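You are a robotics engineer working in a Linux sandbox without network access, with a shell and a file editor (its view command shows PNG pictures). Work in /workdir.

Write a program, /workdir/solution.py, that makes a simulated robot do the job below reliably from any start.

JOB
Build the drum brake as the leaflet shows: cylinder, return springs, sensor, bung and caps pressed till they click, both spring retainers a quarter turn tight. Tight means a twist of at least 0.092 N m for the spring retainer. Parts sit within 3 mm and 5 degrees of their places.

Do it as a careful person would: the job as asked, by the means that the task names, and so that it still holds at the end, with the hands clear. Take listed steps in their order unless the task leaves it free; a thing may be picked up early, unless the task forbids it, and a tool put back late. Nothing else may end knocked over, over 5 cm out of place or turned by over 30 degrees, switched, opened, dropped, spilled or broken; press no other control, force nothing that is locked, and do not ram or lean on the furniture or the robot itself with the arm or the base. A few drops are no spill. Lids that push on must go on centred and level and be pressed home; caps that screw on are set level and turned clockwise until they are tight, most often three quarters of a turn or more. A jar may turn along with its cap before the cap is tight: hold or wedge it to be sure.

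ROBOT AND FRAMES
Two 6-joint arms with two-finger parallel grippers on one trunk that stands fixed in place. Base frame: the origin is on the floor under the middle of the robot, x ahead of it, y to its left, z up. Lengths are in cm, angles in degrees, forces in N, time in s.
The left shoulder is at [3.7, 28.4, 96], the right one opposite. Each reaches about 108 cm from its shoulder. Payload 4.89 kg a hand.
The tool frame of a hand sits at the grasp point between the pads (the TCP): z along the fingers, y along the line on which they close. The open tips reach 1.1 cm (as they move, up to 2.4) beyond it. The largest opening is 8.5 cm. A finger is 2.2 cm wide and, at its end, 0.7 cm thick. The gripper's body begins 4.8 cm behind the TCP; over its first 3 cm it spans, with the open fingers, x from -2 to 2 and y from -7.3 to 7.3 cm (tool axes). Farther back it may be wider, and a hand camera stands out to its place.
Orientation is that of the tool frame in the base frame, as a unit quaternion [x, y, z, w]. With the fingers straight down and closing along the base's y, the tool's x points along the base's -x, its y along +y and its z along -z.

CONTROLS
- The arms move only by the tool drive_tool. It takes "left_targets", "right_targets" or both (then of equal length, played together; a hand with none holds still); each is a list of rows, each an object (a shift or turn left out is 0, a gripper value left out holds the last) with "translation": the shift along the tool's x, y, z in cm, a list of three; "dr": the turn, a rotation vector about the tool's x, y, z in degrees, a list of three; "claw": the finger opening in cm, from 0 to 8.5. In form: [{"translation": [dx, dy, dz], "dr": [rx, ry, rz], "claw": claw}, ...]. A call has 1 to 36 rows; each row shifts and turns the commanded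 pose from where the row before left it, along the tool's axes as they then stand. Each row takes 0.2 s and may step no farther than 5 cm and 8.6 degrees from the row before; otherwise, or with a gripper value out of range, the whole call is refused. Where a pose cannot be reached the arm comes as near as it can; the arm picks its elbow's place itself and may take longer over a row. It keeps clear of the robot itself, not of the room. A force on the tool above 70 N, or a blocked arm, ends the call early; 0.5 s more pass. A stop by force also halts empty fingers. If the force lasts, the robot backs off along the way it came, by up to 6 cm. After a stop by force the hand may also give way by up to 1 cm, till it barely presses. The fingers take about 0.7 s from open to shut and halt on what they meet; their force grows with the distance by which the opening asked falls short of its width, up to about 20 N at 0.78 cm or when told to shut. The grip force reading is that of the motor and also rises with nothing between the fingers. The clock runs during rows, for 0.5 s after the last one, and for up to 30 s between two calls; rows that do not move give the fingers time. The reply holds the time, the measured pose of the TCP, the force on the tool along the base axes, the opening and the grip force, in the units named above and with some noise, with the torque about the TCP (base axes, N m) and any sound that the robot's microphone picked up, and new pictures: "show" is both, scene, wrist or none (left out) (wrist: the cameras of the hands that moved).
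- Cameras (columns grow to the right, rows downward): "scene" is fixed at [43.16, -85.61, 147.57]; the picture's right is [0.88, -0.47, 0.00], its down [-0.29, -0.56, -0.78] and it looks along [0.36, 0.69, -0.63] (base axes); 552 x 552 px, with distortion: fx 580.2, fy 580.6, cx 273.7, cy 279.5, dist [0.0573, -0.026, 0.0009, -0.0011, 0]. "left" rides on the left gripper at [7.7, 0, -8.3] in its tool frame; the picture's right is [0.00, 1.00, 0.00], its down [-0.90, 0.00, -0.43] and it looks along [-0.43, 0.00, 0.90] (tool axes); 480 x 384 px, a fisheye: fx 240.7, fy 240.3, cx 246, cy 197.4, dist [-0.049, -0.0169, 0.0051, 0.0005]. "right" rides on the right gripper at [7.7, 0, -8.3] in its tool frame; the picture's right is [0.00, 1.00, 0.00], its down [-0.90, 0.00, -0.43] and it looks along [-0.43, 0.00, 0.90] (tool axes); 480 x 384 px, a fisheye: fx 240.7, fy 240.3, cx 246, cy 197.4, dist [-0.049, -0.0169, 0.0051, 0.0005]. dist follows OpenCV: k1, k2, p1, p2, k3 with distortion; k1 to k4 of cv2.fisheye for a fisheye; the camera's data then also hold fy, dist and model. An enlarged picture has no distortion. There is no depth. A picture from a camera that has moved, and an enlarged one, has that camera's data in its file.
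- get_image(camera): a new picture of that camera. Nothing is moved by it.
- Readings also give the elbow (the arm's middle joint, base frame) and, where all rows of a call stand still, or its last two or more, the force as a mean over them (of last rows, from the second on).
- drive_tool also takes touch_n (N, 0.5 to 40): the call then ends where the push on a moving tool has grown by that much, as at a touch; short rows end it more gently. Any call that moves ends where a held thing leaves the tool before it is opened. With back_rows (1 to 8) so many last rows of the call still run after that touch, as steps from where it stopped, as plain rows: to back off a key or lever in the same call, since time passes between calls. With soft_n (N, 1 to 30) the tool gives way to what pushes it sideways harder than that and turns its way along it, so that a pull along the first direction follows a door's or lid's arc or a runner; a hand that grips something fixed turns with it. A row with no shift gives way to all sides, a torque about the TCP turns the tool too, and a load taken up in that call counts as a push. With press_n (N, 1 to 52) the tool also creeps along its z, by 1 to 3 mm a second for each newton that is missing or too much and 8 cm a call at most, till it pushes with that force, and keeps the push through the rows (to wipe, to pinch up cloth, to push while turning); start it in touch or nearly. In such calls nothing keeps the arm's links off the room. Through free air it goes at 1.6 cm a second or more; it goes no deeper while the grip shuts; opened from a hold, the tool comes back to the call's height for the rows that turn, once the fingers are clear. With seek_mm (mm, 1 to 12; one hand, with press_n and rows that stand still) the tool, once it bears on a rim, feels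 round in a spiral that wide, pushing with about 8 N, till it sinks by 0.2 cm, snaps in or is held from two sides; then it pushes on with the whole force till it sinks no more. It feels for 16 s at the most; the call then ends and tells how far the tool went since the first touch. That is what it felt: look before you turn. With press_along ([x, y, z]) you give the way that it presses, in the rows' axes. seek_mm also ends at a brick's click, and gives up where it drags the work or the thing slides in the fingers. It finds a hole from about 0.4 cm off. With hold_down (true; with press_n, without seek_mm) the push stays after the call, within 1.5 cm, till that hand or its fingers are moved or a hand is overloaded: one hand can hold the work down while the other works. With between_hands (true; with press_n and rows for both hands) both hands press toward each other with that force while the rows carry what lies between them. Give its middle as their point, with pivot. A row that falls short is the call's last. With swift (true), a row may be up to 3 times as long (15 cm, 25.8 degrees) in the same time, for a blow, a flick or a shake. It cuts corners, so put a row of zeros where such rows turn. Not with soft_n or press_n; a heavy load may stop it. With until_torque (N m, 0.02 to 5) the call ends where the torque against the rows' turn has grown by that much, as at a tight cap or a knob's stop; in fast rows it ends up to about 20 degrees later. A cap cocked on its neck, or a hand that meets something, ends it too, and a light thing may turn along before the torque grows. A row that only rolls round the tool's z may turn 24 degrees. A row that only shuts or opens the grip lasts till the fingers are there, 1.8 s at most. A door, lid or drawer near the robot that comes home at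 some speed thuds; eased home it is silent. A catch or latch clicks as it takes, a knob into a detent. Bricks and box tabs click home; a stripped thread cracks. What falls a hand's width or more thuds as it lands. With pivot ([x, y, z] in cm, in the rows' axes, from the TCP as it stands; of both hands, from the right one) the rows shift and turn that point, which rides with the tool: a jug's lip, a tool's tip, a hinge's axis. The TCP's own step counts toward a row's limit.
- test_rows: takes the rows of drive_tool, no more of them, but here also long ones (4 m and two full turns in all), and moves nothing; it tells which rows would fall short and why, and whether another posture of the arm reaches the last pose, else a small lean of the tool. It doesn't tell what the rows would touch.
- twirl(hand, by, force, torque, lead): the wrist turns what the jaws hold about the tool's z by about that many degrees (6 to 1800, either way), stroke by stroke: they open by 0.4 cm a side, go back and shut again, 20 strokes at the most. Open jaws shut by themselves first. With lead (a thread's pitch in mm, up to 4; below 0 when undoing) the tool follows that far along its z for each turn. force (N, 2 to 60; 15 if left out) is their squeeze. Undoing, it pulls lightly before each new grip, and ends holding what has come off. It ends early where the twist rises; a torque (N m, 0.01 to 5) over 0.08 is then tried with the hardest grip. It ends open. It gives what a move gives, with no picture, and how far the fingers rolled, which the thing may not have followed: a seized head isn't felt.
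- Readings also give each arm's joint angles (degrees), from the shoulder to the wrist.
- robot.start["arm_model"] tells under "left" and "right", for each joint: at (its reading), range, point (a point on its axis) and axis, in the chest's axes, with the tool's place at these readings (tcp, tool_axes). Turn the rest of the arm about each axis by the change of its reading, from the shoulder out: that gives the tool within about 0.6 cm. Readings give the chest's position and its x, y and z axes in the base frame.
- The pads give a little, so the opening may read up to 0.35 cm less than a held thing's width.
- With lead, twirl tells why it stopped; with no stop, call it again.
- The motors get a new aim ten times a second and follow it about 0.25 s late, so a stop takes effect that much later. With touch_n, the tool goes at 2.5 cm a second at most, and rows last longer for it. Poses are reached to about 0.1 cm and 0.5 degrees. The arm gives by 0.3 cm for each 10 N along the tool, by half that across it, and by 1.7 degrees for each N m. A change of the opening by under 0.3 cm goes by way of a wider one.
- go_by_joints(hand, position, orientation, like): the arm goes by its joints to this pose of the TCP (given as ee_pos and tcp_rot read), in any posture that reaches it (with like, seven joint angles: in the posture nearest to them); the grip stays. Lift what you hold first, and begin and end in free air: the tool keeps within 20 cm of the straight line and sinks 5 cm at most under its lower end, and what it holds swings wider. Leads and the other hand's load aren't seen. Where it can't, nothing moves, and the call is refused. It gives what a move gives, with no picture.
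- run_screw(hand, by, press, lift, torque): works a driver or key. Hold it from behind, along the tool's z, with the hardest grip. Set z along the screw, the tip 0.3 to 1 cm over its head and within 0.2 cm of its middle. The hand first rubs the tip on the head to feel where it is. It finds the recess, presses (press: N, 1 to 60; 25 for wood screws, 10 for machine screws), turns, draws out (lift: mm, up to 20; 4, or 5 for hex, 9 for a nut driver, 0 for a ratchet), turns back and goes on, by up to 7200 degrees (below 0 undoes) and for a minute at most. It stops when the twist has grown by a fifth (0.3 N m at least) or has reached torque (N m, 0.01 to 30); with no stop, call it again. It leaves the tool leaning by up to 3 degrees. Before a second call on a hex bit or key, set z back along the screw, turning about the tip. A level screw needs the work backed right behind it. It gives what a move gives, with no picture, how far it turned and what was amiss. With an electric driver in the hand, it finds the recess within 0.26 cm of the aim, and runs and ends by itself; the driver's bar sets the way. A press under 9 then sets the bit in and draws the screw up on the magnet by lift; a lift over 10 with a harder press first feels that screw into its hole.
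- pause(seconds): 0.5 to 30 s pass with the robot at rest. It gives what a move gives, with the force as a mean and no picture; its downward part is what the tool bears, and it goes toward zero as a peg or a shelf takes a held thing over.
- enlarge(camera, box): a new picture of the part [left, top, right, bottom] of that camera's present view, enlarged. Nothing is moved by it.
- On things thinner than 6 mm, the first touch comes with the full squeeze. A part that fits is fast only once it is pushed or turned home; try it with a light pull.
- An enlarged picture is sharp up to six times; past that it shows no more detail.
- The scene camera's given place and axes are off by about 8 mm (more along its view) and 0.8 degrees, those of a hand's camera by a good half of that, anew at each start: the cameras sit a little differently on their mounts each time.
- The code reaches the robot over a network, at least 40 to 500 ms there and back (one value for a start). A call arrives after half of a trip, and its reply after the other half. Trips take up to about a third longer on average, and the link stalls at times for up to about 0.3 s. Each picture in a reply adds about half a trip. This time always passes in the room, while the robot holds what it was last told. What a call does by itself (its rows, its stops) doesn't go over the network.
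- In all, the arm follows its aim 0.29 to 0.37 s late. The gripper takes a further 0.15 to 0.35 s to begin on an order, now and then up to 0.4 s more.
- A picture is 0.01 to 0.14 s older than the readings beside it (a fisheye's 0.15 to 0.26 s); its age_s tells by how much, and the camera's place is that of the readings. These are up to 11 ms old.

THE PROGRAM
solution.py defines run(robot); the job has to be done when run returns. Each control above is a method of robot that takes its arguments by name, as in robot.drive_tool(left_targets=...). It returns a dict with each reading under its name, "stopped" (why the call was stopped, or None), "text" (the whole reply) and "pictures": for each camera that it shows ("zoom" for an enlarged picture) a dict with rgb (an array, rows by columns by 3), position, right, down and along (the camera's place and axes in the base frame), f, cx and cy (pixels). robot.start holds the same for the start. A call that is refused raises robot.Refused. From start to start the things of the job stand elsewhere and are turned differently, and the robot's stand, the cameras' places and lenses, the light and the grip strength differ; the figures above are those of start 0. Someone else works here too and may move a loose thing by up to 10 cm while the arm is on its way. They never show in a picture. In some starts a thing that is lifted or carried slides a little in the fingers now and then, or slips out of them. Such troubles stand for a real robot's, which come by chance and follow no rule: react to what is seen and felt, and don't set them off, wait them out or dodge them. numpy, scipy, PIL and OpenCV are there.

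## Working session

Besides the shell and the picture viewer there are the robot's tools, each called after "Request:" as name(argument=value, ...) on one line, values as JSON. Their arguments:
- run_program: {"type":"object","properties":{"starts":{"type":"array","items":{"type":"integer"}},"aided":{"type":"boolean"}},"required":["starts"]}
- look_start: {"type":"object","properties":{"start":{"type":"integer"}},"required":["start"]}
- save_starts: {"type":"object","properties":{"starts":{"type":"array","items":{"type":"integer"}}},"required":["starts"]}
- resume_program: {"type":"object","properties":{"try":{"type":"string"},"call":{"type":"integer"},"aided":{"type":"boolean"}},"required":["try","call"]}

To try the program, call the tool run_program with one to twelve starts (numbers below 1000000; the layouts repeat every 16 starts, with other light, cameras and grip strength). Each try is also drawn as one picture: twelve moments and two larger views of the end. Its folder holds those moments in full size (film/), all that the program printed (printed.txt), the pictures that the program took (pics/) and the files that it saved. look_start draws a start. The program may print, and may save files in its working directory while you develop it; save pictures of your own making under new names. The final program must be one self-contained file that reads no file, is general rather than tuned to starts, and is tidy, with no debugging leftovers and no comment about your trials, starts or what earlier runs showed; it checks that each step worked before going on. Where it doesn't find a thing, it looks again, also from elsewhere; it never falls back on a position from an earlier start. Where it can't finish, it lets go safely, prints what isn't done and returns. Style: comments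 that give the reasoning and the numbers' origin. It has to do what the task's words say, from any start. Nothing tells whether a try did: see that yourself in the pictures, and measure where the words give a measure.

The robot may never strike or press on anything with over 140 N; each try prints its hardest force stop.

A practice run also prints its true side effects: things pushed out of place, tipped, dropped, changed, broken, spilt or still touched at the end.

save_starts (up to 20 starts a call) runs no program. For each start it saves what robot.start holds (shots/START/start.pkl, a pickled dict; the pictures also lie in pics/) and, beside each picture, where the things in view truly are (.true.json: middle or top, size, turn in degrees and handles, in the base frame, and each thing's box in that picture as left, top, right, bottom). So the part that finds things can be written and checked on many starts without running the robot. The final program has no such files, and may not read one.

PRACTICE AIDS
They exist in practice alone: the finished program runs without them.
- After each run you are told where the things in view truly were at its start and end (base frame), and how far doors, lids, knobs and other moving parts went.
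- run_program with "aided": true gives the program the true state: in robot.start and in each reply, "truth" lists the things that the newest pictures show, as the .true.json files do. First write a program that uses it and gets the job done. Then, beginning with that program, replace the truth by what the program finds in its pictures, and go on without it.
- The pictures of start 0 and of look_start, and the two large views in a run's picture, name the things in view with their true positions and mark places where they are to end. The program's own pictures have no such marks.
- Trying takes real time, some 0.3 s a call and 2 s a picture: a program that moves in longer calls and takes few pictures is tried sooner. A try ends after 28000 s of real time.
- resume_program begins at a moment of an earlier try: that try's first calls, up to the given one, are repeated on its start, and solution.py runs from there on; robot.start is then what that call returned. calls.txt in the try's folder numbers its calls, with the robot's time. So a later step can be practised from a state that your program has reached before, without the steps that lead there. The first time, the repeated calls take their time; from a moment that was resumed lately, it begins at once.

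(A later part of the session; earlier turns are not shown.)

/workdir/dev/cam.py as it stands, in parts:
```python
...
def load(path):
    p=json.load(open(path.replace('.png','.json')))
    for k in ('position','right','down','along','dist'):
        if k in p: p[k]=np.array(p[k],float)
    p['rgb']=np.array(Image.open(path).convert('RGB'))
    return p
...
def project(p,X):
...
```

View /workdir/pics/all0.png

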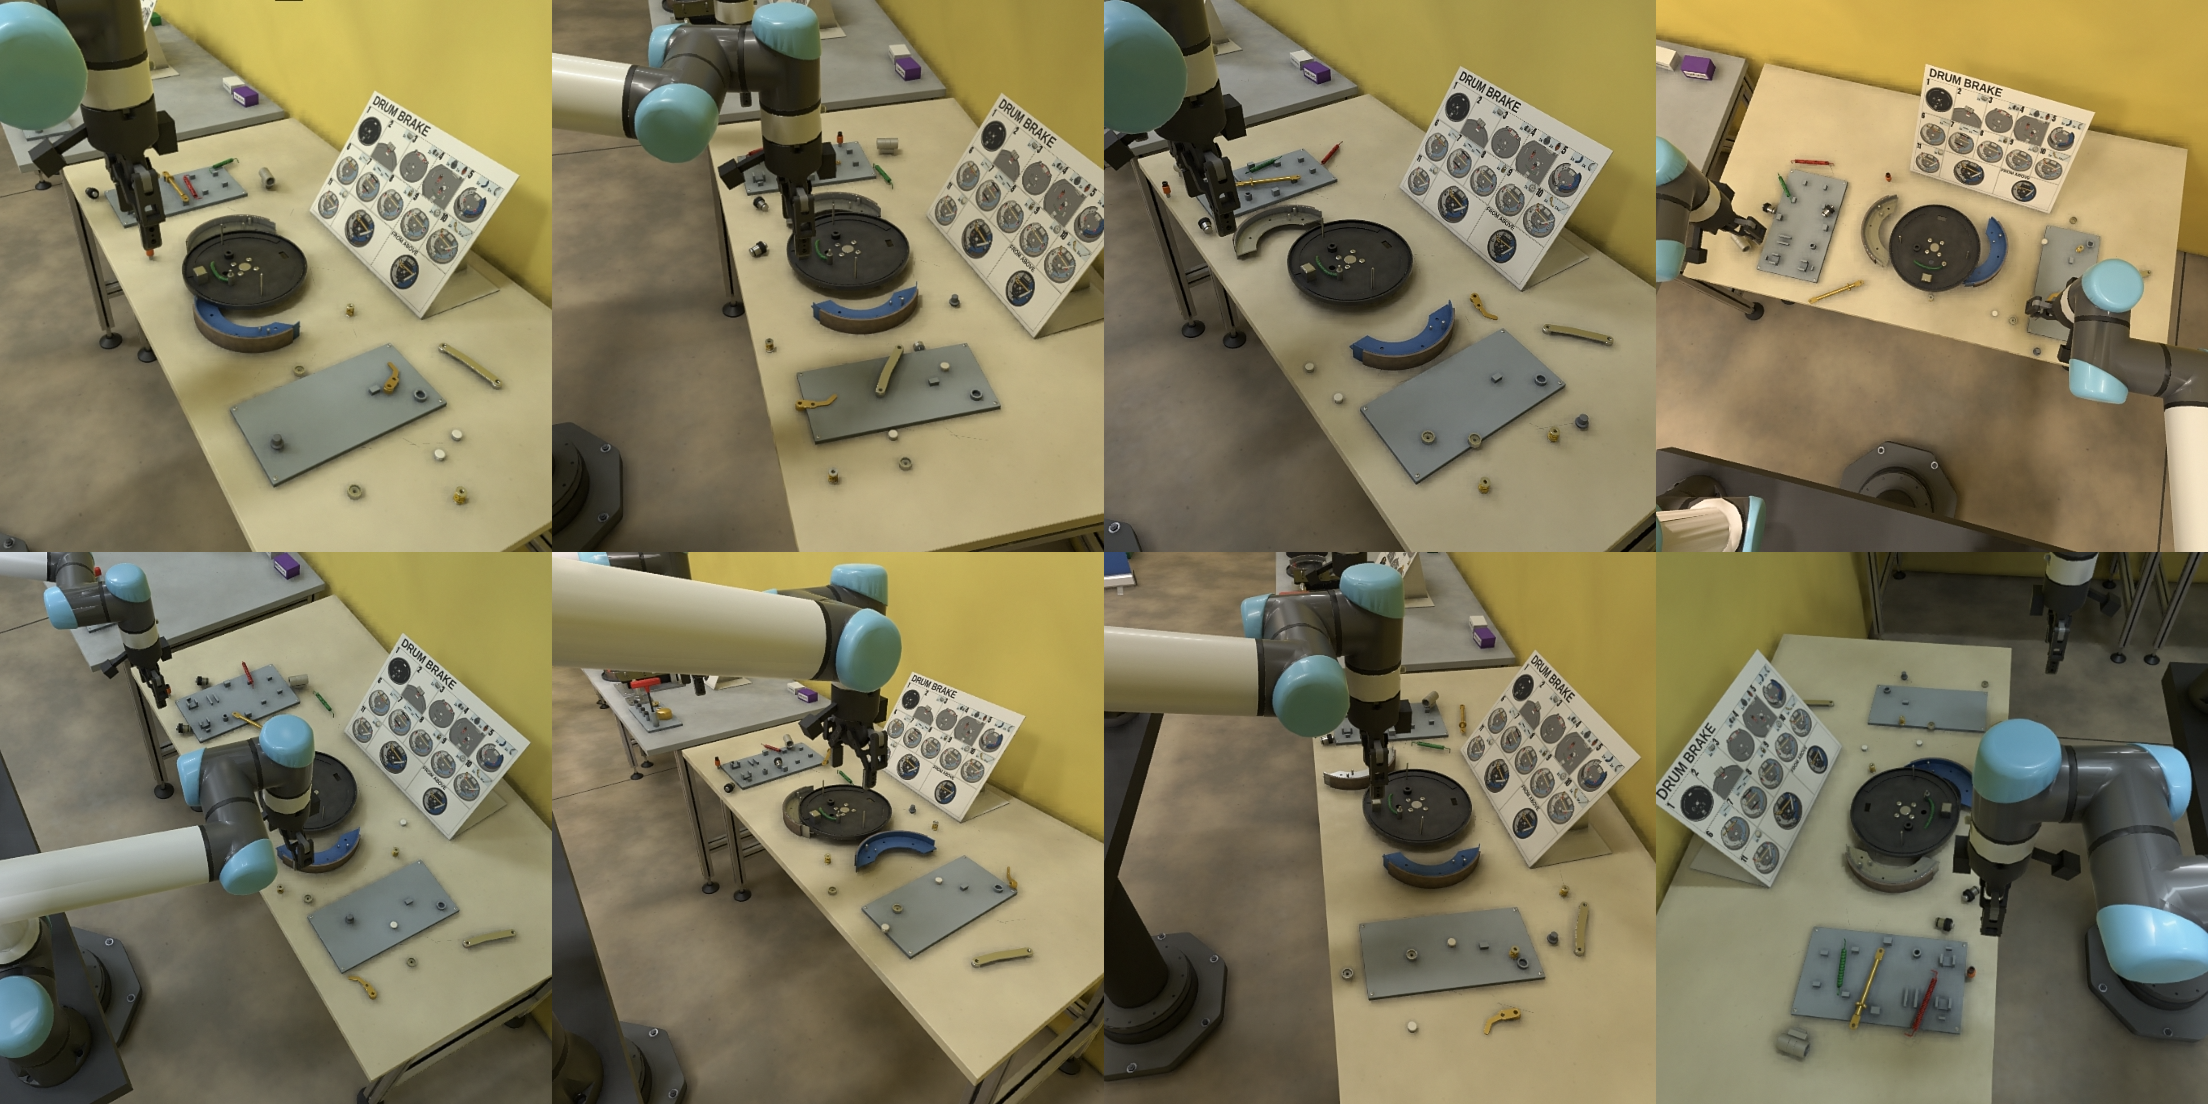

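View /workdir/pics/all1.png

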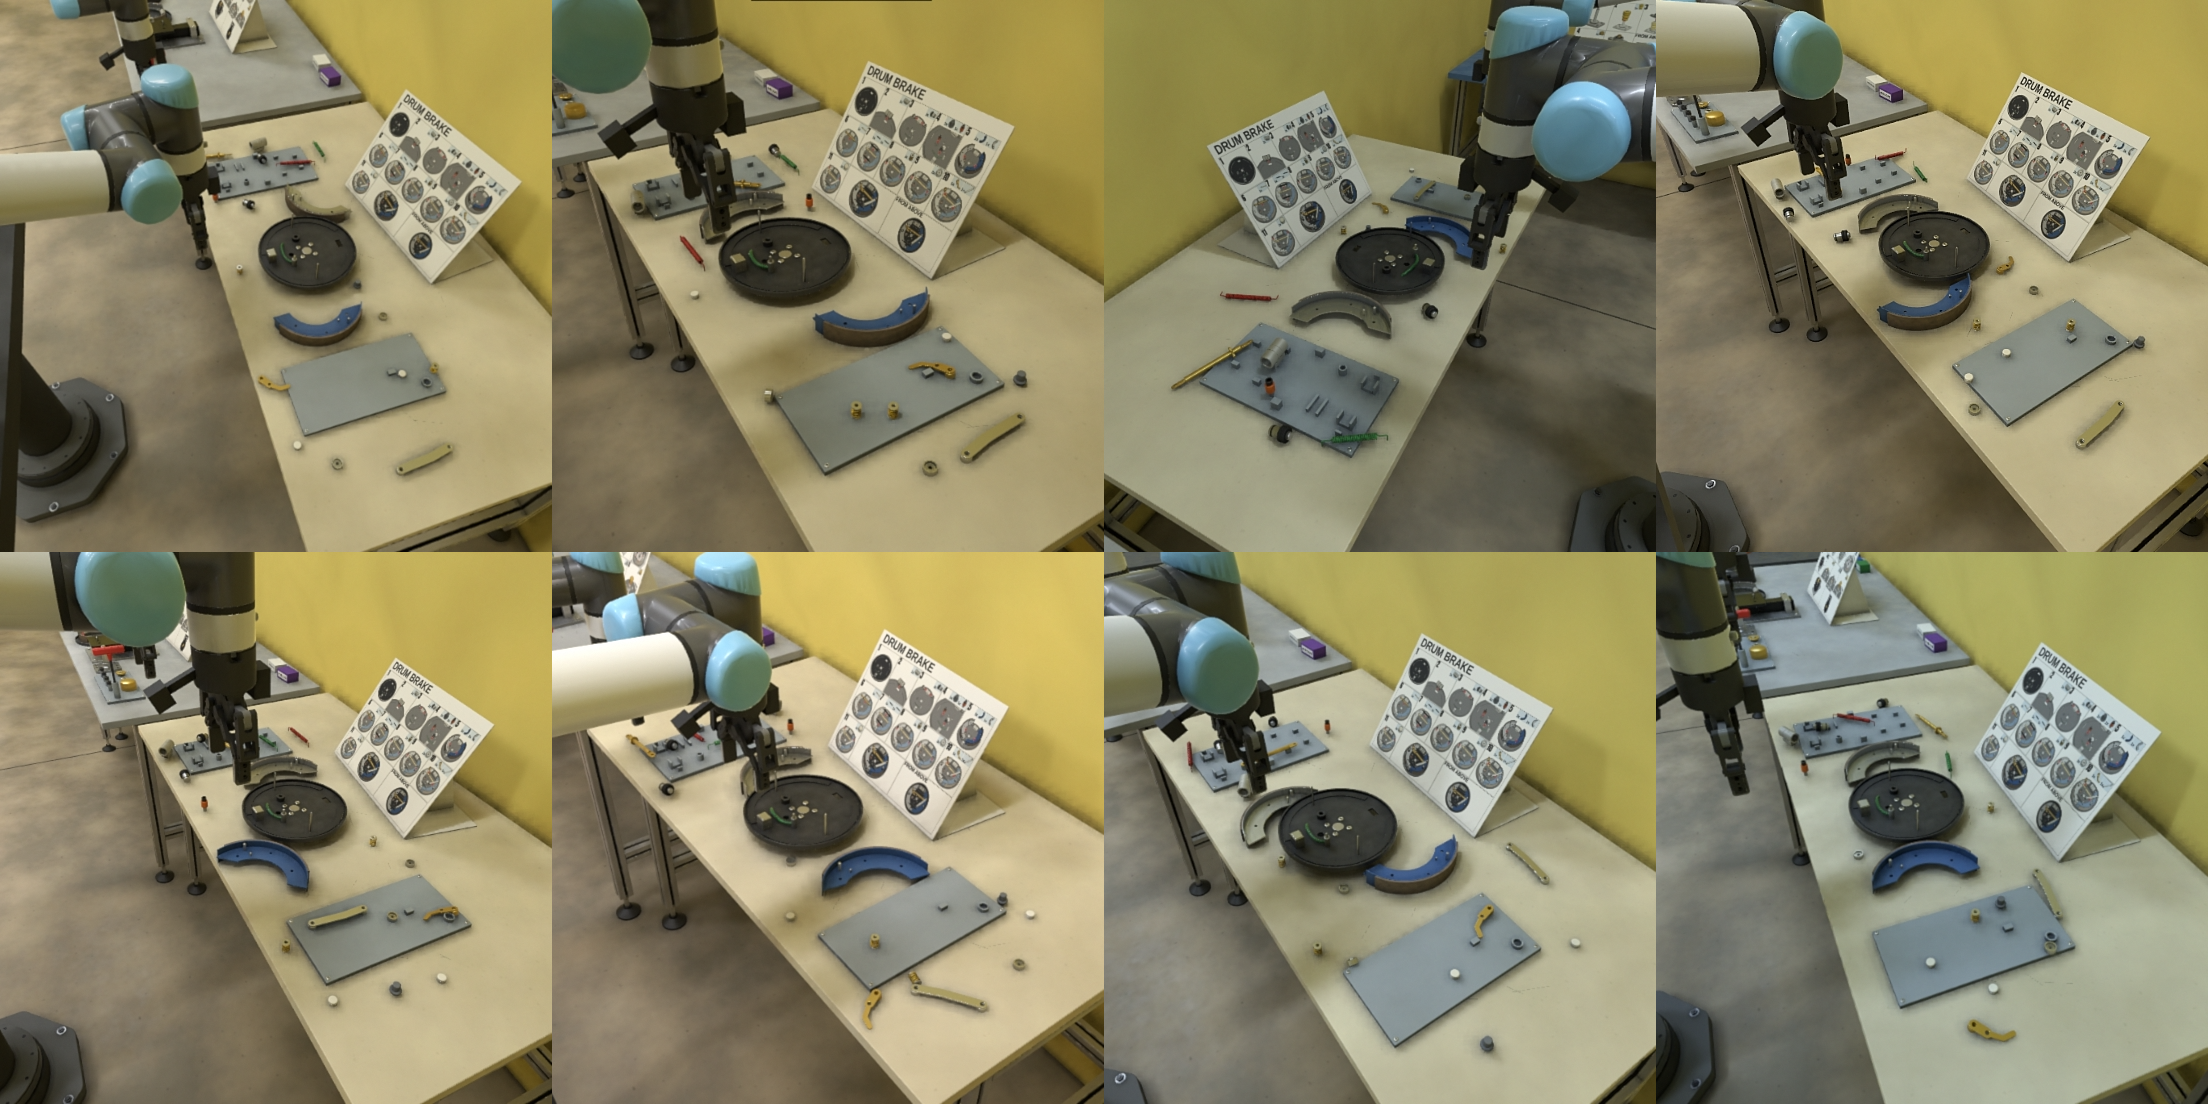

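```bash
cd /workdir; python3 - <<'EOF'
import json,collections
D=collections.defaultdict(list)
for s in range(16):
    for t in json.load(open(f'shots/{s}/pics/000_scene.true.json'))['things']:
        D[t['name']].append(f"{s}:({t['centre'][0]:.0f},{t['centre'][1]:.0f},{t['centre'][2]}) y{t['yaw']:.0f} t{t['tilt']}")
for k,v in D.items(): print(k,' | '.join(v));print()
EOF
cat > dev/mv.py <<'EOF'
import numpy as np
from scipy.spatial.transform import Rotation as Rot
DOWN=Rot.from_quat([0,1,0,0])
class M:
    def __init__(s,robot): s.r=robot; s.last=robot.start
    def pose(s,h): return np.array(s.last[h+'_ee_pos']),Rot.from_quat(s.last[h+'_tcp_rot'])
    def go(s,h,p,R=None,claw=None,**kw):
        p0,R0=s.pose(h); R=R0 if R is None else R; p=np.array(p,float)
        rv=(R0.inv()*R).as_rotvec(degrees=True)
        n=int(max(1,np.ceil(np.linalg.norm(p-p0)/4),np.ceil(np.linalg.norm(rv)/8)))
        rows=[];Rc=R0
        for i in range(n):
            row={'translation':Rc.inv().apply((p-p0)/n).tolist(),'dr':(rv/n).tolist()}
            if claw is not None: row['claw']=claw
            rows.append(row);Rc=Rc*Rot.from_rotvec(rv/n,degrees=True)
        s.last=s.r.drive_tool(**{h+'_targets':rows},**kw)
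        return s.last
EOF
cat > solution.py <<'EOF'
import sys,os,time
sys.path.insert(0,'/workdir/dev')
from mv import *
def run(robot):
    print(os.getcwd())
    m=M(robot)
    R=Rot.from_euler('y',-35,degrees=True)*DOWN
    r=m.go('right',[92,-7.5,93],R)
    print(r['text']); print({k:v for k,v in r.items() if k not in('text','pictures')})
    robot.get_image(camera='right')
    for y in (60,140,220):
      for x in (80,160,240,320):
        t=time.time()
        r=robot.enlarge(camera='right',box=[x,y,x+100,y+100])
        print(time.time()-t,r['text'],{k:(v if k!='rgb' else v.shape) for k,v in r['pictures']['zoom'].items()})
EOF
```

```text
brake piston 0:(77,48,75.2) y116 t10 | 0:(61,45,75.2) y-76 t10 | 1:(66,12,75.2) y118 t10 | 1:(63,-4,75.2) y18 t10 | 2:(62,22,75.2) y86 t10 | 2:(70,44,75.2) y71 t10 | 3:(82,52,75.3) y77 t23 | 3:(84,35,76.2) y-32 t25 | 4:(62,24,75.2) y158 t10 | 4:(74,38,75.2) y158 t10 | 5:(61,25,75.2) y-138 t10 | 5:(79,29,76.2) y72 t10 | 6:(76,30,76.2) y-93 t10 | 6:(62,30,75.2) y2 t10 | 7:(69,25,75.2) y167 t90 | 7:(64,18,75.2) y49 t10 | 8:(86,36,76.3) y-83 t6 | 8:(77,18,75.2) y-58 t10 | 9:(88,42,75.2) y138 t10 | 9:(100,39,75.3) y88 t158 | 10:(66,14,75.2) y144 t10 | 10:(76,52,75.2) y-177 t10 | 11:(66,6,75.2) y-33 t10 | 11:(59,21,75.2) y74 t10 | 12:(67,22,75.2) y89 t10 | 12:(78,39,76.2) y-146 t10 | 13:(62,25,75.2) y-82 t10 | 13:(70,40,76.2) y-82 t10 | 14:(89,43,75.2) y-116 t10 | 14:(72,38,76.2) y76 t10 | 15:(70,34,76.2) y175 t25 | 15:(90,43,75.2) y-139 t10

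silver brake shoe 0:(83,12,75.9) y-99 t0 | 1:(82,5,75.9) y-106 t0 | 2:(74,13,75.9) y-96 t0 | 3:(83,20,75.9) y-94 t0 | 4:(64,-7,75.9) y-27 t0 | 5:(72,2,75.9) y-43 t0 | 6:(70,15,75.9) y109 t0 | 7:(82,13,75.9) y-104 t0 | 8:(93,11,75.9) y31 t0 | 9:(80,14,75.9) y-84 t0 | 10:(80,24,75.9) y96 t0 | 11:(82,6,75.9) y-109 t0 | 12:(91,13,75.9) y-104 t0 | 13:(84,18,75.9) y-85 t0 | 14:(73,7,75.9) y-83 t0 | 15:(80,14,75.9) y-82 t0

blue brake shoe 0:(74,-15,75.9) y-130 t0 | 1:(81,-28,75.9) y-79 t0 | 2:(80,-28,75.9) y-85 t0 | 3:(83,-10,75.9) y-91 t0 | 4:(76,-27,75.9) y-94 t0 | 5:(80,-24,75.9) y85 t0 | 6:(82,-18,75.9) y-81 t0 | 7:(72,-12,75.9) y-107 t0 | 8:(82,-27,75.9) y-88 t0 | 9:(87,-29,75.9) y-92 t0 | 10:(74,-13,75.9) y-97 t0 | 11:(70,-26,75.9) y-88 t0 | 12:(72,-19,75.9) y48 t0 | 13:(81,-23,75.9) y76 t0 | 14:(89,-24,75.9) y-87 t0 | 15:(77,-24,75.9) y93 t0

adjuster strut 0:(80,36,76.7) y-90 t0 | 1:(80,26,75.8) y-3 t4 | 2:(80,30,76.2) y-24 t2 | 3:(63,27,74.8) y124 t4 | 4:(80,16,75.3) y121 t4 | 5:(97,26,75.3) y-135 t5 | 6:(101,36,74.8) y76 t4 | 7:(82,39,75.8) y-99 t4 | 8:(70,44,74.8) y166 t30 | 9:(83,28,75.8) y136 t4 | 10:(95,46,75.5) y65 t149 | 11:(74,29,76.5) y88 t2 | 12:(83,31,76.1) y96 t7 | 13:(64,45,75.5) y-90 t7 | 14:(80,27,76.7) y5 t0 | 15:(99,27,74.8) y101 t150

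yellow hold-down spring 0:(86,-58,75.1) y80 t0 | 0:(93,-20,75.1) y-131 t0 | 1:(65,-62,75.1) y-32 t0 | 1:(61,-33,75.1) y2 t0 | 2:(86,-56,75.1) y-96 t0 | 2:(72,-56,75.1) y65 t0 | 3:(90,-35,76.1) y52 t0 | 3:(67,2,75.1) y-80 t0 | 4:(62,-31,75.1) y94 t0 | 4:(91,-36,75.1) y133 t0 | 5:(67,-18,75.1) y128 t0 | 5:(98,-23,75.1) y-149 t0 | 6:(105,-28,75.1) y19 t0 | 6:(91,-40,76.1) y36 t0 | 7:(86,-30,76.1) y143 t0 | 7:(91,-14,75.1) y98 t0 | 8:(68,-5,75.1) y175 t0 | 8:(100,-45,76.1) y44 t0 | 9:(77,-47,76.1) y-138 t0 | 9:(72,-44,76.1) y-111 t0 | 10:(98,-4,75.1) y-150 t0 | 10:(59,-15,75.1) y-23 t0 | 11:(74,-35,75.1) y-72 t0 | 11:(88,-46,76.1) y4 t0 | 12:(97,-22,75.1) y101 t0 | 12:(66,-40,75.1) y72 t0 | 13:(71,-47,74.7) y-13 t90 | 13:(70,-38,76.1) y33 t0 | 14:(67,-7,75.1) y159 t0 | 14:(63,-29,75.1) y-87 t0 | 15:(98,-12,75.1) y-54 t0 | 15:(82,-39,76.1) y24 t0

handbrake lever 0:(104,-40,74.6) y40 t0 | 1:(80,-44,75.6) y172 t0 | 2:(105,-44,74.6) y68 t0 | 3:(85,-49,74.6) y57 t0 | 4:(97,-63,74.6) y103 t0 | 5:(78,-59,74.6) y96 t0 | 6:(106,-36,74.6) y179 t0 | 7:(112,-36,74.6) y-57 t0 | 8:(89,-61,74.6) y-57 t0 | 9:(87,-56,74.6) y123 t0 | 10:(87,-32,75.6) y24 t0 | 11:(77,-63,74.6) y-56 t0 | 12:(78,-39,75.6) y-67 t0 | 13:(73,-53,74.6) y64 t0 | 14:(108,-34,74.6) y22 t0 | 15:(97,-38,74.6) y18 t0

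adjuster pawl 0:(90,-37,75.3) y86 t11 | 1:(66,-47,74.7) y36 t0 | 2:(96,-29,74.3) y-53 t11 | 3:(75,-32,75.3) y152 t11 | 4:(66,-60,74.3) y147 t11 | 5:(97,-46,75.7) y44 t100 | 6:(85,-52,74.3) y-124 t11 | 7:(61,-31,74.3) y88 t11 | 8:(67,-38,74.7) y-1 t1 | 9:(87,-43,75.3) y170 t11 | 10:(95,-19,74.3) y9 t11 | 11:(91,-23,74.3) y61 t11 | 12:(96,-46,75.5) y-154 t23 | 13:(62,-48,74.3) y-103 t11 | 14:(90,-41,75.3) y-112 t11 | 15:(75,-58,74.3) y6 t11

wheel cylinder 0:(101,30,76.1) y-99 t0 | 1:(101,29,76.1) y-13 t0 | 2:(65,43,76.1) y-69 t0 | 3:(70,56,76.1) y55 t0 | 4:(98,24,76.1) y-17 t0 | 5:(88,38,77.1) y-108 t0 | 6:(92,42,77.1) y48 t0 | 7:(93,49,75.2) y-11 t80 | 8:(87,43,76.1) y-170 t0 | 9:(62,28,76.1) y-104 t0 | 10:(86,40,77.1) y-84 t0 | 11:(61,32,76.1) y-103 t0 | 12:(66,36,76.1) y-129 t0 | 13:(99,42,76.1) y130 t0 | 14:(70,18,76.1) y60 t0 | 15:(62,32,76.1) y117 t0

red return spring 0:(84,36,75.5) y-96 t90 | 1:(71,34,75.8) y35 t27 | 2:(100,34,75.1) y-143 t135 | 3:(98,45,74.9) y-80 t0 | 4:(86,34,75.9) y-102 t10 | 5:(83,40,75.8) y94 t135 | 6:(76,47,74.9) y3 t0 | 7:(71,41,75.5) y74 t90 | 8:(95,31,75.5) y173 t4 | 9:(66,7,74.9) y92 t0 | 10:(102,28,74.5) y23 t90 | 11:(96,32,75.8) y12 t170 | 12:(106,31,74.9) y93 t0 | 13:(77,43,75.8) y96 t135 | 14:(64,39,75.1) y-107 t0 | 15:(80,35,75.9) y-40 t0

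green return spring 0:(95,44,75.2) y-157 t43 | 1:(96,18,74.9) y100 t0 | 2:(82,37,75.8) y-169 t135 | 3:(89,50,75.4) y-139 t9 | 4:(100,14,74.9) y-88 t0 | 5:(93,11,74.9) y-97 t0 | 6:(89,23,74.9) y157 t0 | 7:(87,36,75.9) y95 t180 | 8:(105,36,74.9) y90 t0 | 9:(100,31,74.9) y91 t0 | 10:(65,48,75.1) y-146 t0 | 11:(98,20,74.9) y77 t180 | 12:(94,29,75.9) y-80 t0 | 13:(82,33,76.2) y166 t3 | 14:(78,36,75.5) y111 t5 | 15:(96,8,74.9) y-107 t0

spring retainer 0:(74,-51,74.4) y51 t0 | 0:(78,-28,74.4) y73 t0 | 1:(76,-62,74.4) y59 t0 | 1:(86,-39,75.0) y-1 t90 | 2:(75,-50,75.4) y-10 t0 | 2:(70,-46,75.4) y-97 t0 | 3:(66,-21,74.4) y-71 t0 | 3:(98,-32,74.4) y5 t0 | 4:(79,-60,74.4) y-116 t0 | 4:(66,-36,74.4) y0 t0 | 5:(70,-40,75.4) y-27 t0 | 5:(62,-27,74.4) y-49 t0 | 6:(61,-40,74.4) y-172 t0 | 6:(73,-38,75.4) y117 t0 | 7:(78,-30,75.4) y-74 t0 | 7:(65,-49,74.4) y-106 t0 | 8:(96,-29,74.4) y-43 t0 | 8:(73,-57,74.4) y153 t0 | 9:(76,-56,74.4) y41 t0 | 9:(63,-34,75.0) y-128 t90 | 10:(72,-44,74.4) y-27 t0 | 10:(76,-35,75.4) y-172 t0 | 11:(90,-33,74.4) y-108 t0 | 11:(62,-49,74.4) y68 t0 | 12:(87,-43,75.4) y19 t0 | 12:(100,-31,74.4) y83 t0 | 13:(88,-55,74.4) y-135 t0 | 13:(71,-11,74.4) y89 t0 | 14:(74,-20,74.4) y155 t0 | 14:(66,-34,75.0) y-6 t52 | 15:(90,-49,75.4) y-149 t0 | 15:(67,-15,74.4) y73 t0

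white pivot cap 0:(88,-52,74.5) y-141 t0 | 0:(92,-50,74.5) y119 t0 | 1:(76,-56,74.5) y46 t0 | 1:(89,-45,75.5) y90 t0 | 2:(61,-23,74.5) y-161 t0 | 2:(62,-31,74.5) y-19 t0 | 3:(67,-16,74.5) y129 t0 | 3:(90,-25,75.5) y-12 t0 | 4:(98,-29,74.5) y-169 t0 | 4:(80,-51,75.5) y124 t0 | 5:(64,-42,75.5) y-60 t0 | 5:(83,-39,75.5) y131 t0 | 6:(70,-50,74.5) y-115 t0 | 6:(80,-37,75.5) y-93 t0 | 7:(94,-21,74.5) y50 t0 | 7:(80,-24,74.5) y-33 t0 | 8:(93,-44,75.5) y-61 t0 | 8:(67,-51,74.5) y-137 t0 | 9:(93,-38,75.5) y76 t0 | 9:(62,-6,74.5) y-175 t0 | 10:(97,-44,74.5) y45 t0 | 10:(69,-22,74.5) y-162 t0 | 11:(64,-44,75.5) y-4 t0 | 11:(73,-44,75.5) y-89 t0 | 12:(68,-53,74.5) y-76 t0 | 12:(87,-57,74.5) y-149 t0 | 13:(98,-48,74.5) y-55 t0 | 13:(63,-24,74.5) y78 t0 | 14:(101,-52,74.5) y5 t0 | 14:(79,-46,75.5) y97 t0 | 15:(71,-45,75.5) y-154 t0 | 15:(79,-52,74.5) y-69 t0
```

Request:
run_program(starts=[0], aided=true)

```text
start 0: the program ran to its end; ended at 7 s after 14 calls; force stops 0; side effects: none; picture: runs/004_start0/film.png
truly, at the start (base frame, cm): brake piston middle [77.3, 47.5, 75.2], turned 116.0 degrees; brake piston middle [61.2, 45.0, 75.2], turned -76.0 degrees; silver brake shoe middle [83.1, 12.5, 75.9], turned -99.0 degrees; blue brake shoe middle [73.5, -14.8, 75.9], turned -130.0 degrees; adjuster strut middle [79.5, 36.5, 76.7], turned -90.0 degrees; yellow hold-down spring middle [85.7, -58.2, 75.1], turned 80.0 degrees; yellow hold-down spring middle [93.4, -19.8, 75.1], turned -131.0 degrees; handbrake lever middle [103.8, -40.3, 74.6], turned 40.0 degrees; adjuster pawl middle [89.6, -36.8, 75.3], turned 86.0 degrees; wheel cylinder middle [101.3, 30.0, 76.1], turned -99.0 degrees; red return spring middle [83.6, 36.2, 75.5], turned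 -96.0 degrees; green return spring middle [95.4, 43.6, 75.2], turned -157.0 degrees; spring retainer middle [73.6, -50.9, 74.4], turned 51.0 degrees; spring retainer middle [77.7, -28.1, 74.4], turned 73.0 degrees; white pivot cap middle [87.8, -51.7, 74.5], turned -141.0 degrees; white pivot cap middle [92.4, -50.2, 74.5], turned 119.0 degrees
truly, at the end (base frame, cm): brake piston middle [77.3, 47.5, 75.2], turned 116.0 degrees; brake piston middle [61.2, 45.0, 75.2], turned -76.0 degrees; silver brake shoe middle [83.1, 12.5, 75.9], turned -99.0 degrees; blue brake shoe middle [73.5, -14.8, 75.9], turned -130.0 degrees; adjuster strut middle [79.5, 36.5, 76.7], turned -90.0 degrees; yellow hold-down spring middle [85.7, -58.2, 75.1], turned 80.0 degrees; yellow hold-down spring middle [93.4, -19.8, 75.1], turned -131.0 degrees; handbrake lever middle [103.8, -40.3, 74.6], turned 40.0 degrees; adjuster pawl middle [89.6, -36.8, 75.3], turned 86.0 degrees; wheel cylinder middle [101.3, 30.0, 76.1], turned -99.0 degrees; red return spring middle [83.6, 36.2, 75.5], turned -96.0 degrees; green return spring middle [95.4, 43.6, 75.2], turned -157.0 degrees; spring retainer middle [73.6, -50.9, 74.4], turned 51.0 degrees; spring retainer middle [77.7, -28.1, 74.4], turned 73.0 degrees; white pivot cap middle [87.8, -51.7, 74.5], turned -141.0 degrees; white pivot cap middle [92.4, -50.2, 74.5], turned 119.0 degrees
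 times; it has an f, cx and cy of its own {'position': array([80.98, -7.46, 95.47]), 'right': array([-0.0035,  1.    , -0.0021]), 'down': array([0.4955, 0.0035, 0.8686]), 'along': array([ 0.8686,  0.002 , -0.4955]), 'f': 792.8, 'cx': 703.9, 'cy': 272.6, 'age_s': 0.231, 'rgb': (480, 480, 3)}
0.4756596088409424 4.47 times; it has an f, cx and cy of its own {'position': array([80.99, -7.46, 95.47]), 'right': array([-0.0035,  1.    , -0.0021]), 'down': array([0.4955, 0.0035, 0.8686]), 'along': array([ 0.8686,  0.002 , -0.4955]), 'f': 1075.3, 'cx': 415.0, 'cy': 276.8, 'age_s': 0.244, 'rgb': (480, 480, 3)}
0.4432811737060547 4.42 times; it has an f, cx and cy of its own {'position': array([80.98, -7.46, 95.47]), 'right': array([-0.0035,  1.    , -0.0021]), 'down': array([0.4954, 0.0035, 0.8686]), 'along': array([ 0.8686,  0.002 , -0.4954]), 'f': 1062.8, 'cx': 27.1, 'cy': 276.7, 'age_s': 0.228, 'rgb': (480, 480, 3)}
0.6938714981079102 3.13 times; it has an f, cx and cy of its own {'position': array([80.98, -7.46, 95.47]), 'right': array([-0.0035,  1.    , -0.0021]), 'down': array([0.4954, 0.0035, 0.8686]), 'along': array([ 0.8686,  0.002 , -0.4954]), 'f': 752.2, 'cx': -240.4, 'cy': 271.8, 'age_s': 0.241, 'rgb': (480, 480, 3)}
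0.5096373558044434 2.72 times; it has an f, cx and cy of its own {'position': array([80.98, -7.46, 95.47]), 'right': array([-0.0035,  1.    , -0.0021]), 'down': array([0.4954, 0.0035, 0.8686]), 'along': array([ 0.8686,  0.002 , -0.4955]), 'f': 655.8, 'cx': 665.6, 'cy': -38.4, 'age_s': 0.254, 'rgb': (480, 480, 3)}
0.4698057174682617 3.90 times; it has an f, cx and cy of its own {'position': array([80.98, -7.46, 95.47]), 'right': array([-0.0035,  1.    , -0.0021]), 'down': array([0.4954, 0.0035, 0.8686]), 'along': array([ 0.8686,  0.002 , -0.4954]), 'f': 938.2, 'cx': 408.2, 'cy': -88.7, 'age_s': 0.257, 'rgb': (480, 480, 3)}
0.46622467041015625 3.84 times; it has an f, cx and cy of its own {'position': array([80.99, -7.46, 95.47]), 'right': array([-0.0035,  1.    , -0.0021]), 'down': array([0.4954, 0.0035, 0.8686]), 'along': array([ 0.8686,  0.002 , -0.4954]), 'f': 923.4, 'cx': 35.6, 'cy': -87.4, 'age_s': 0.251, 'rgb': (480, 480, 3)}
0.5113081932067871 2.55 times; it has an f, cx and cy of its own {'position': array([80.98, -7.46, 95.47]), 'right': array([-0.0035,  1.    , -0.0021]), 'down': array([0.4954, 0.0035, 0.8686]), 'along': array([ 0.8686,  0.002 , -0.4955]), 'f': 613.8, 'cx': -196.9, 'cy': -29.1, 'age_s': 0.254, 'rgb': (480, 480, 3)}
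```

```bash
cd /workdir; head -c 2500 runs/004_start0/printed.txt; cd dev; python3 -c "
from cam import *
import glob
o=np.array([119.7,14.5,100.0]);ex=np.array([-.005,-1,0]);ey=np.array([-15,0,-26.])/30
o=o-ey*1.5
S=40;W,H=45*S,33*S
acc=np.zeros((H,W,3));best=np.full((H,W),-1.)
u,v=np.meshgrid(np.arange(W)/S,np.arange(H)/S);X=o+u[...,None]*ex+v[...,None]*ey
for f in sorted(glob.glob('../runs/004_start0/pics/*zoom.png')):
    p=load(f);m=project(p,X).astype(np.float32);w=240-np.abs(m-240).max(-1)
    im=cv2.remap(p['rgb'],m[...,0],m[...,1],cv2.INTER_CUBIC);k=(w>best)&(w>0);acc[k]=im[k];best[k]=w[k]
Image.fromarray(acc.astype('uint8')).save('../pics/leaflet.png')
"
```

```text
/workdir/runs/004_start0
time_s: 3.1
left_ee_pos: [52.2, 20.47, 109.31]
left_tcp_rot: [0.0, 1.0, 0.0, 0.0]
left_wrist_force: [0.1, -0.1, -0.2]
left_torque: [-0.01, 0.01, 0.01]
left_gripper_width: 8.53
left_gripper_force: 0.1
left_joint angles: [9.7, 0.4, 0.0, 96.9, 97.3, 90.0, 9.7]
left_elbow: [6.38, 41.59, 138.5]
right_ee_pos: [92.09, -7.42, 93.0]
right_tcp_rot: [-0.002, 0.954, -0.001, 0.299]
right_wrist_force: [0.3, -0.7, -0.7]
right_torque: [0.03, 0.01, 0.02]
right_gripper_width: 8.53
right_gripper_force: 0.1
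right_joint angles: [16.0, 53.3, 0.0, 57.7, 144.7, 99.1, 13.0]
right_elbow: [38.4, -31.67, 121.33]
right joints allow a turn about the tool's z of: [160.0, -180.0]
chest position: [0.0, 0.0, 96.01]
chest axes: [[1.0, 0.0001, -0.0001], [-0.0001, 1.0, 0.0], [0.0001, 0.0, 1.0]]
{'stopped': None, 'time_s': 3.1, 'left_ee_pos': [52.2, 20.47, 109.31], 'left_tcp_rot': [0.0, 1.0, 0.0, 0.0], 'left_wrist_force': [0.1, -0.1, -0.2], 'left_torque': [-0.01, 0.01, 0.01], 'left_gripper_width': 8.53, 'left_gripper_force': 0.1, 'left_joint angles': [9.7, 0.4, 0.0, 96.9, 97.3, 90.0, 9.7], 'left_elbow': [6.38, 41.59, 138.5], 'right_ee_pos': [92.09, -7.42, 93.0], 'right_tcp_rot': [-0.002, 0.954, -0.001, 0.299], 'right_wrist_force': [0.3, -0.7, -0.7], 'right_torque': [0.03, 0.01, 0.02], 'right_gripper_width': 8.53, 'right_gripper_force': 0.1, 'right_joint angles': [16.0, 53.3, 0.0, 57.7, 144.7, 99.1, 13.0], 'right_elbow': [38.4, -31.67, 121.33], "right joints allow a turn about the tool's z of": [160.0, -180.0], 'chest position': [0.0, 0.0, 96.01], 'chest axes': [[1.0, 0.0001, -0.0001], [-0.0001, 1.0, 0.0], [0.0001, 0.0, 1.0]], 'truth': [{'name': 'brake piston', 'centre': [77.3, 47.5, 75.2], 'size': [3.8, 2.6, 2.6], 'yaw': 116.0, 'tilt': 10, 'foot_top_z': [73.6, 76.8]}, {'name': 'brake piston', 'centre': [61.2, 45.0, 75.2], 'size': [3.8, 2.6, 2.6], 'yaw': -76.0, 'tilt': 10, 'foot_top_z': [73.6, 76.8]}, {'name': 'silver brake shoe', 'centre': [83.1, 12.5, 75.9], 'size': [10.1, 20.5, 3.8], 'yaw': -99.0, 'tilt': 0, 'foot_top_z': [74.0, 77.8]}, {'name': 'blue brake shoe', 'centre': [73.5, -14.8, 75.9], 'size': [10.1, 20.5, 3.8], 'yaw': -130.0, 'tilt': 0, 'foot_top_z': [74.0, 77.8]}, {'name': 'adjuster strut', 'centre': [79.5, 36.5, 76.7], 'size': [15.8, 2.0, 2.0], 'yaw': -90.0, 'tilt': 0, 'foot_top_z':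 [75.7, 77.8]}, {'name': 'yellow hold-down spring', 'centre': [85.7, -58.2, 75.1], 'size': [1.5, 1.5, 2.2], 'yaw': 80.0, 'tilt': 0, 'foot_top_z': [74.0, 76.2]}, {'name': 'yello
```

View /workdir/pics/leaflet.png

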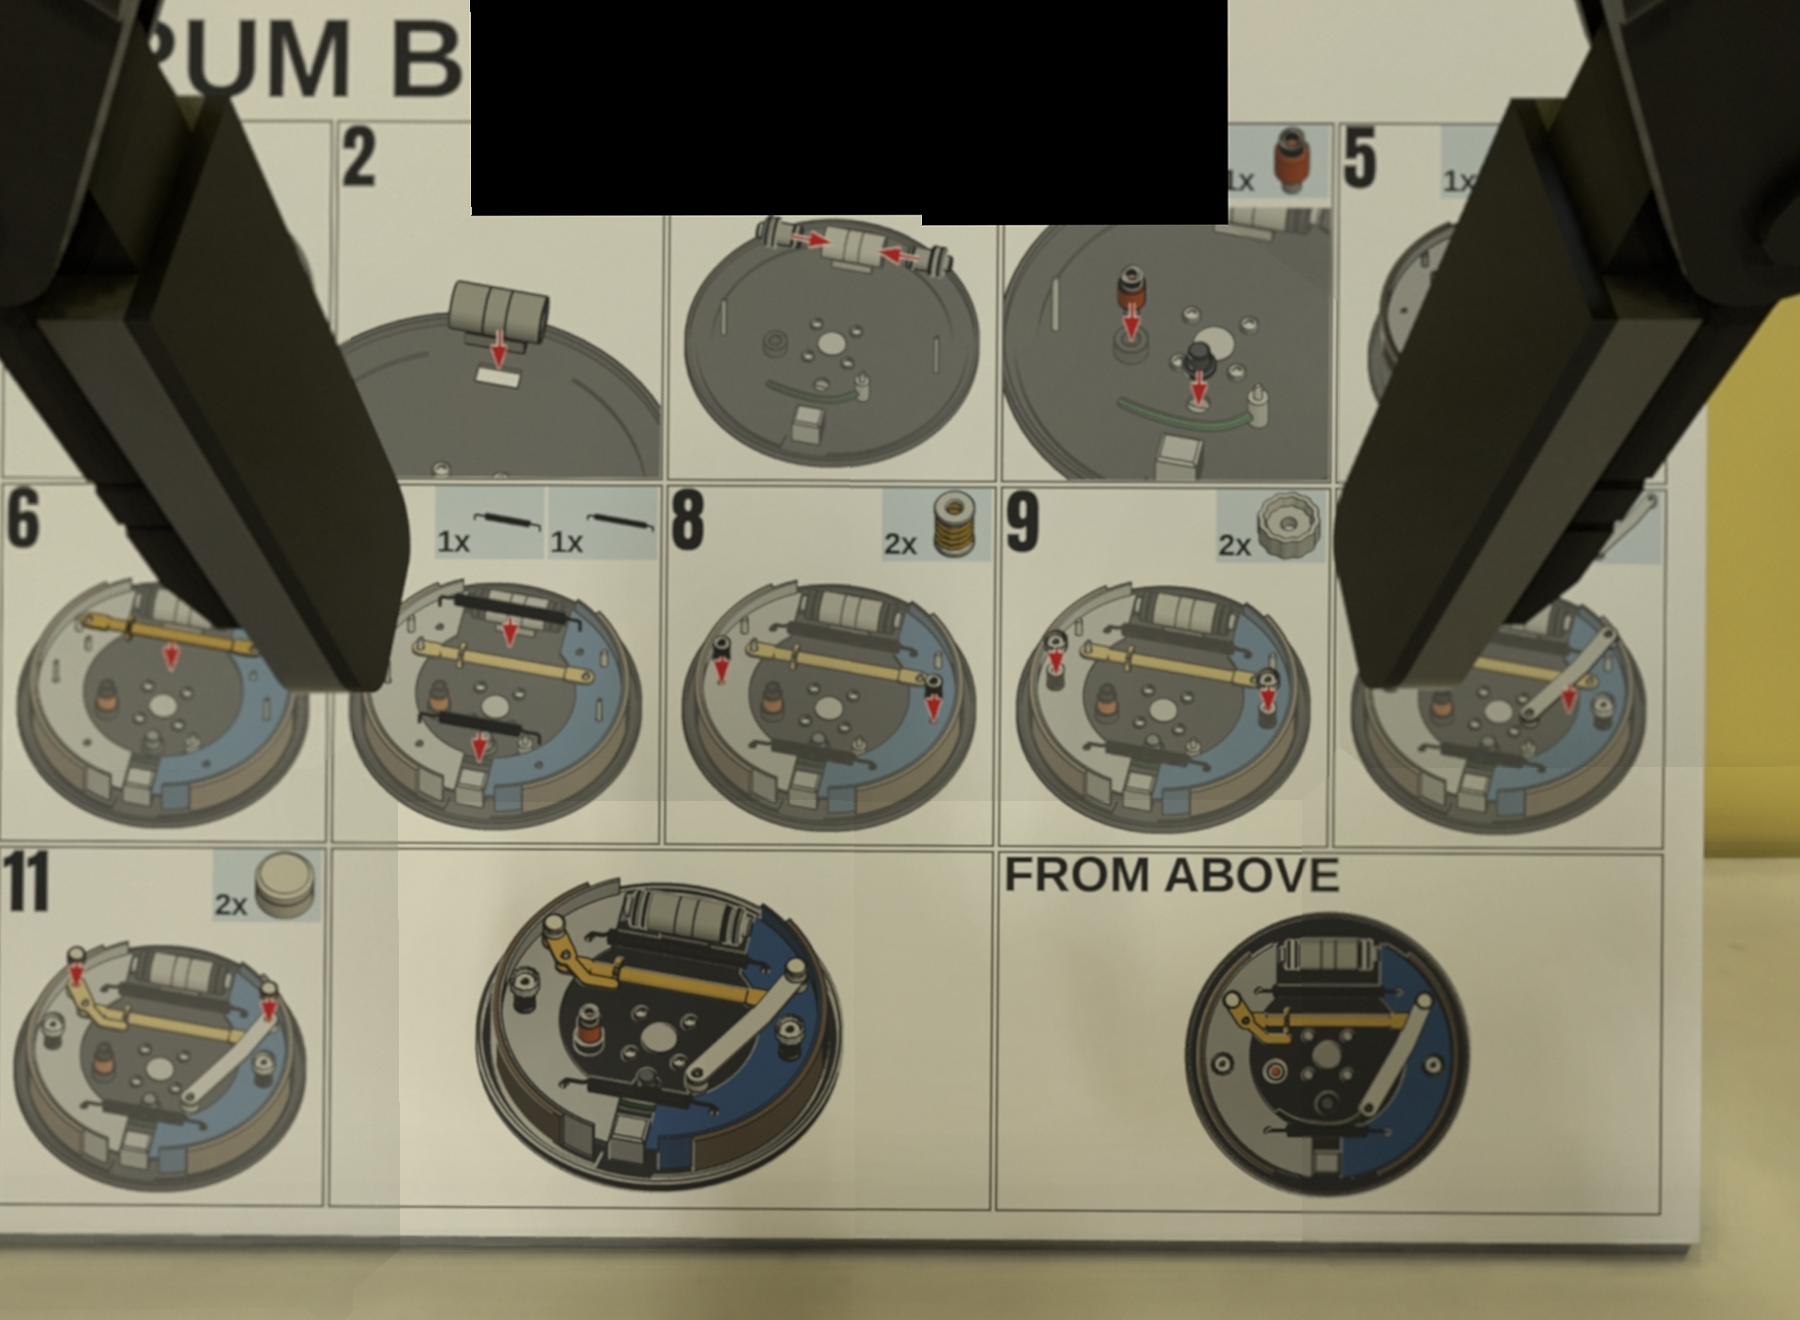

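```bash
cd /workdir; cat >> dev/mv.py <<'EOF'
    def campose(s,h):
        p,R=s.pose(h); c=s.r.start['pictures'][h]; p0=np.array(s.r.start[h+'_ee_pos']);R0=Rot.from_quat(s.r.start[h+'_tcp_rot'])
        D=R*R0.inv(); q=dict(c); q['position']=p+D.apply(c['position']-p0)
        for k in('right','down','along'): q[k]=D.apply(c[k])
        return q
    def zoom(s,h,X,rad,name=None):
        import cam,pickle
        q=s.campose(h); X=np.array(X,float)
        d=X-q['position'];d/=np.linalg.norm(d);a=np.cross(d,q['down']);a/=np.linalg.norm(a);b=np.cross(d,a)
        uv=cam.project(q,[X+rad*a,X-rad*a,X+rad*b,X-rad*b]); c=cam.project(q,X); w=np.abs(uv-c).max()
        box=[max(0,c[0]-w),max(0,c[1]-w),min(480,c[0]+w),min(384,c[1]+w)]
        r=s.r.enlarge(camera=h,box=[float(b) for b in box]); p=r['pictures']['zoom']
        if name:
            p=dict(p,hand=h,tcp=s.pose(h)[0],quat=s.pose(h)[1].as_quat(),box=box)
            pickle.dump(p,open(name+'.pkl','wb'))
        return p
    def view(s,h,X,dist,az,el,off=12,claw=None):
        """camera looks at X from direction az (deg, heading of view), el (90=straight down); target 'off' degrees above optical axis"""
        pitch=90-el-(25.4-off)
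        R=Rot.from_euler('z',az,degrees=True)*Rot.from_euler('y',-pitch,degrees=True)*DOWN
        d=Rot.from_euler('z',az,degrees=True).apply([np.cos(np.radians(el)),0,-np.sin(np.radians(el))])
        c=np.array(X)-dist*d; p=c-R.apply([7.7,0,-8.4])
        return s.go(h,p,R,claw)
EOF
cat > solution.py <<'EOF'
import sys,os,time
sys.path.insert(0,'/workdir/dev')
from mv import *
def run(robot):
    m=M(robot)
    o=np.array([119.7,14.5,100.0]);ex=np.array([-.005,-1,0]);ey=np.array([-15,0,-26.])/30;o=o-ey*1.5
    P=lambda u,v:o+ex*u/40+ey*v/40
    for name,u,v,r in (('1',165,300,4.6),('2',500,300,4.6),('3',830,300,4.6),('4',1165,300,4.6),('5',1500,300,4.6),('10',1500,665,4.6),('9',1165,665,4.6),('7',500,665,4.6),('6',165,665,4.6),('12',660,1030,4.8),('13',1328,1050,3.9)):
        m.view('right',P(u,v),24,0,32,off=4)
        m.zoom('right',P(u,v),r,'L'+name)
    m.go('right',[70,-25,100],DOWN)
    C=[80.3,-2.7,77.5]
    for i,(az,el) in enumerate(((0,90),(0,50),(90,50),(90,90))):
        m.view('right',C,32,az,el,off=10)
        m.zoom('right',C,14,f'plate{i}')
        for j,(dx,dy) in enumerate(((-6,-6),(-6,6),(6,6),(6,-6))):
            m.zoom('right',np.add(C,[dx,dy,0]),7,f'plate{i}_{j}')
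EOF
```

```text
(no output)
```

Request:
run_program(starts=[0])

```text
start 0: the program ran to its end; ended at 38 s after 47 calls; force stops 0; side effects: none; picture: runs/005_start0/film.png
truly, at the start (base frame, cm): brake piston middle [77.3, 47.5, 75.2], turned 116.0 degrees; brake piston middle [61.2, 45.0, 75.2], turned -76.0 degrees; silver brake shoe middle [83.1, 12.5, 75.9], turned -99.0 degrees; blue brake shoe middle [73.5, -14.8, 75.9], turned -130.0 degrees; adjuster strut middle [79.5, 36.5, 76.7], turned -90.0 degrees; yellow hold-down spring middle [85.7, -58.2, 75.1], turned 80.0 degrees; yellow hold-down spring middle [93.4, -19.8, 75.1], turned -131.0 degrees; handbrake lever middle [103.8, -40.3, 74.6], turned 40.0 degrees; adjuster pawl middle [89.6, -36.8, 75.3], turned 86.0 degrees; wheel cylinder middle [101.3, 30.0, 76.1], turned -99.0 degrees; red return spring middle [83.6, 36.2, 75.5], turned -96.0 degrees; green return spring middle [95.4, 43.6, 75.2], turned -157.0 degrees; spring retainer middle [73.6, -50.9, 74.4], turned 51.0 degrees; spring retainer middle [77.7, -28.1, 74.4], turned 73.0 degrees; white pivot cap middle [87.8, -51.7, 74.5], turned -141.0 degrees; white pivot cap middle [92.4, -50.2, 74.5], turned 119.0 degrees
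truly, at the end (base frame, cm): brake piston middle [77.3, 47.5, 75.2], turned 116.0 degrees; brake piston middle [61.2, 45.0, 75.2], turned -76.0 degrees; silver brake shoe middle [83.1, 12.5, 75.9], turned -99.0 degrees; blue brake shoe middle [73.5, -14.8, 75.9], turned -130.0 degrees; adjuster strut middle [79.5, 36.5, 76.7], turned -90.0 degrees; yellow hold-down spring middle [85.7, -58.2, 75.1], turned 80.0 degrees; yellow hold-down spring middle [93.4, -19.8, 75.1], turned -131.0 degrees; handbrake lever middle [103.8, -40.3, 74.6], turned 40.0 degrees; adjuster pawl middle [89.6, -36.8, 75.3], turned 86.0 degrees; wheel cylinder middle [101.3, 30.0, 76.1], turned -99.0 degrees; red return spring middle [83.6, 36.2, 75.5], turned -96.0 degrees; green return spring middle [95.4, 43.6, 75.2], turned -157.0 degrees; spring retainer middle [73.6, -50.9, 74.4], turned 51.0 degrees; spring retainer middle [77.7, -28.1, 74.4], turned 73.0 degrees; white pivot cap middle [87.8, -51.7, 74.5], turned -141.0 degrees; white pivot cap middle [92.4, -50.2, 74.5], turned 119.0 degrees
```

```bash
cd /workdir; cat > dev/sheet.py <<'EOF'
import sys,pickle,glob,numpy as np,cv2,os
from PIL import Image
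def get(f):
    if f.endswith('.pkl'): return pickle.load(open(f,'rb'))['rgb']
    return np.array(Image.open(f).convert('RGB'))
def sheet(ims,out,cols=4,names=None,size=480):
    rows=-(-len(ims)//cols);W=np.zeros((rows*size,min(cols,len(ims))*size,3),np.uint8)
    for i,im in enumerate(ims):
        s=size/max(im.shape[:2]);im=np.ascontiguousarray(cv2.resize(im,None,fx=s,fy=s,interpolation=cv2.INTER_AREA if s<1 else cv2.INTER_CUBIC))[:size,:size].copy()
        if names: cv2.putText(im,names[i],(3,14),0,.45,(255,0,255),1)
        y,x=i//cols*size,i%cols*size;W[y:y+im.shape[0],x:x+im.shape[1]]=im
    Image.fromarray(W).save(out)
if __name__=='__main__':
    import argparse
    a=argparse.ArgumentParser();a.add_argument('f',nargs='+');a.add_argument('-c',type=int,default=4);a.add_argument('-s',type=int,default=480);a.add_argument('-r',action='store_true');a.add_argument('-g',type=float,default=1);a.add_argument('-o',default='/workdir/pics/s.png');a=a.parse_args()
    ims=[get(f) for f in a.f]
    if a.r: ims=[i[::-1,::-1] for i in ims]
    ims=[(255*(i/255.)**a.g).astype('uint8') for i in ims]
    sheet(ims,a.o,a.c,[os.path.basename(f)[:-4] for f in a.f],a.s)
EOF
cd runs/005_start0; python3 ../../dev/sheet.py -r -c 3 -s 560 L2.pkl L3.pkl L4.pkl L5.pkl L6.pkl L7.pkl L10.pkl L12.pkl L13.pkl; python3 ../../dev/sheet.py -r -c 2 -s 640 -g 0.7 plate?.pkl -o /workdir/pics/s2.png
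```

```text
(no output)
```

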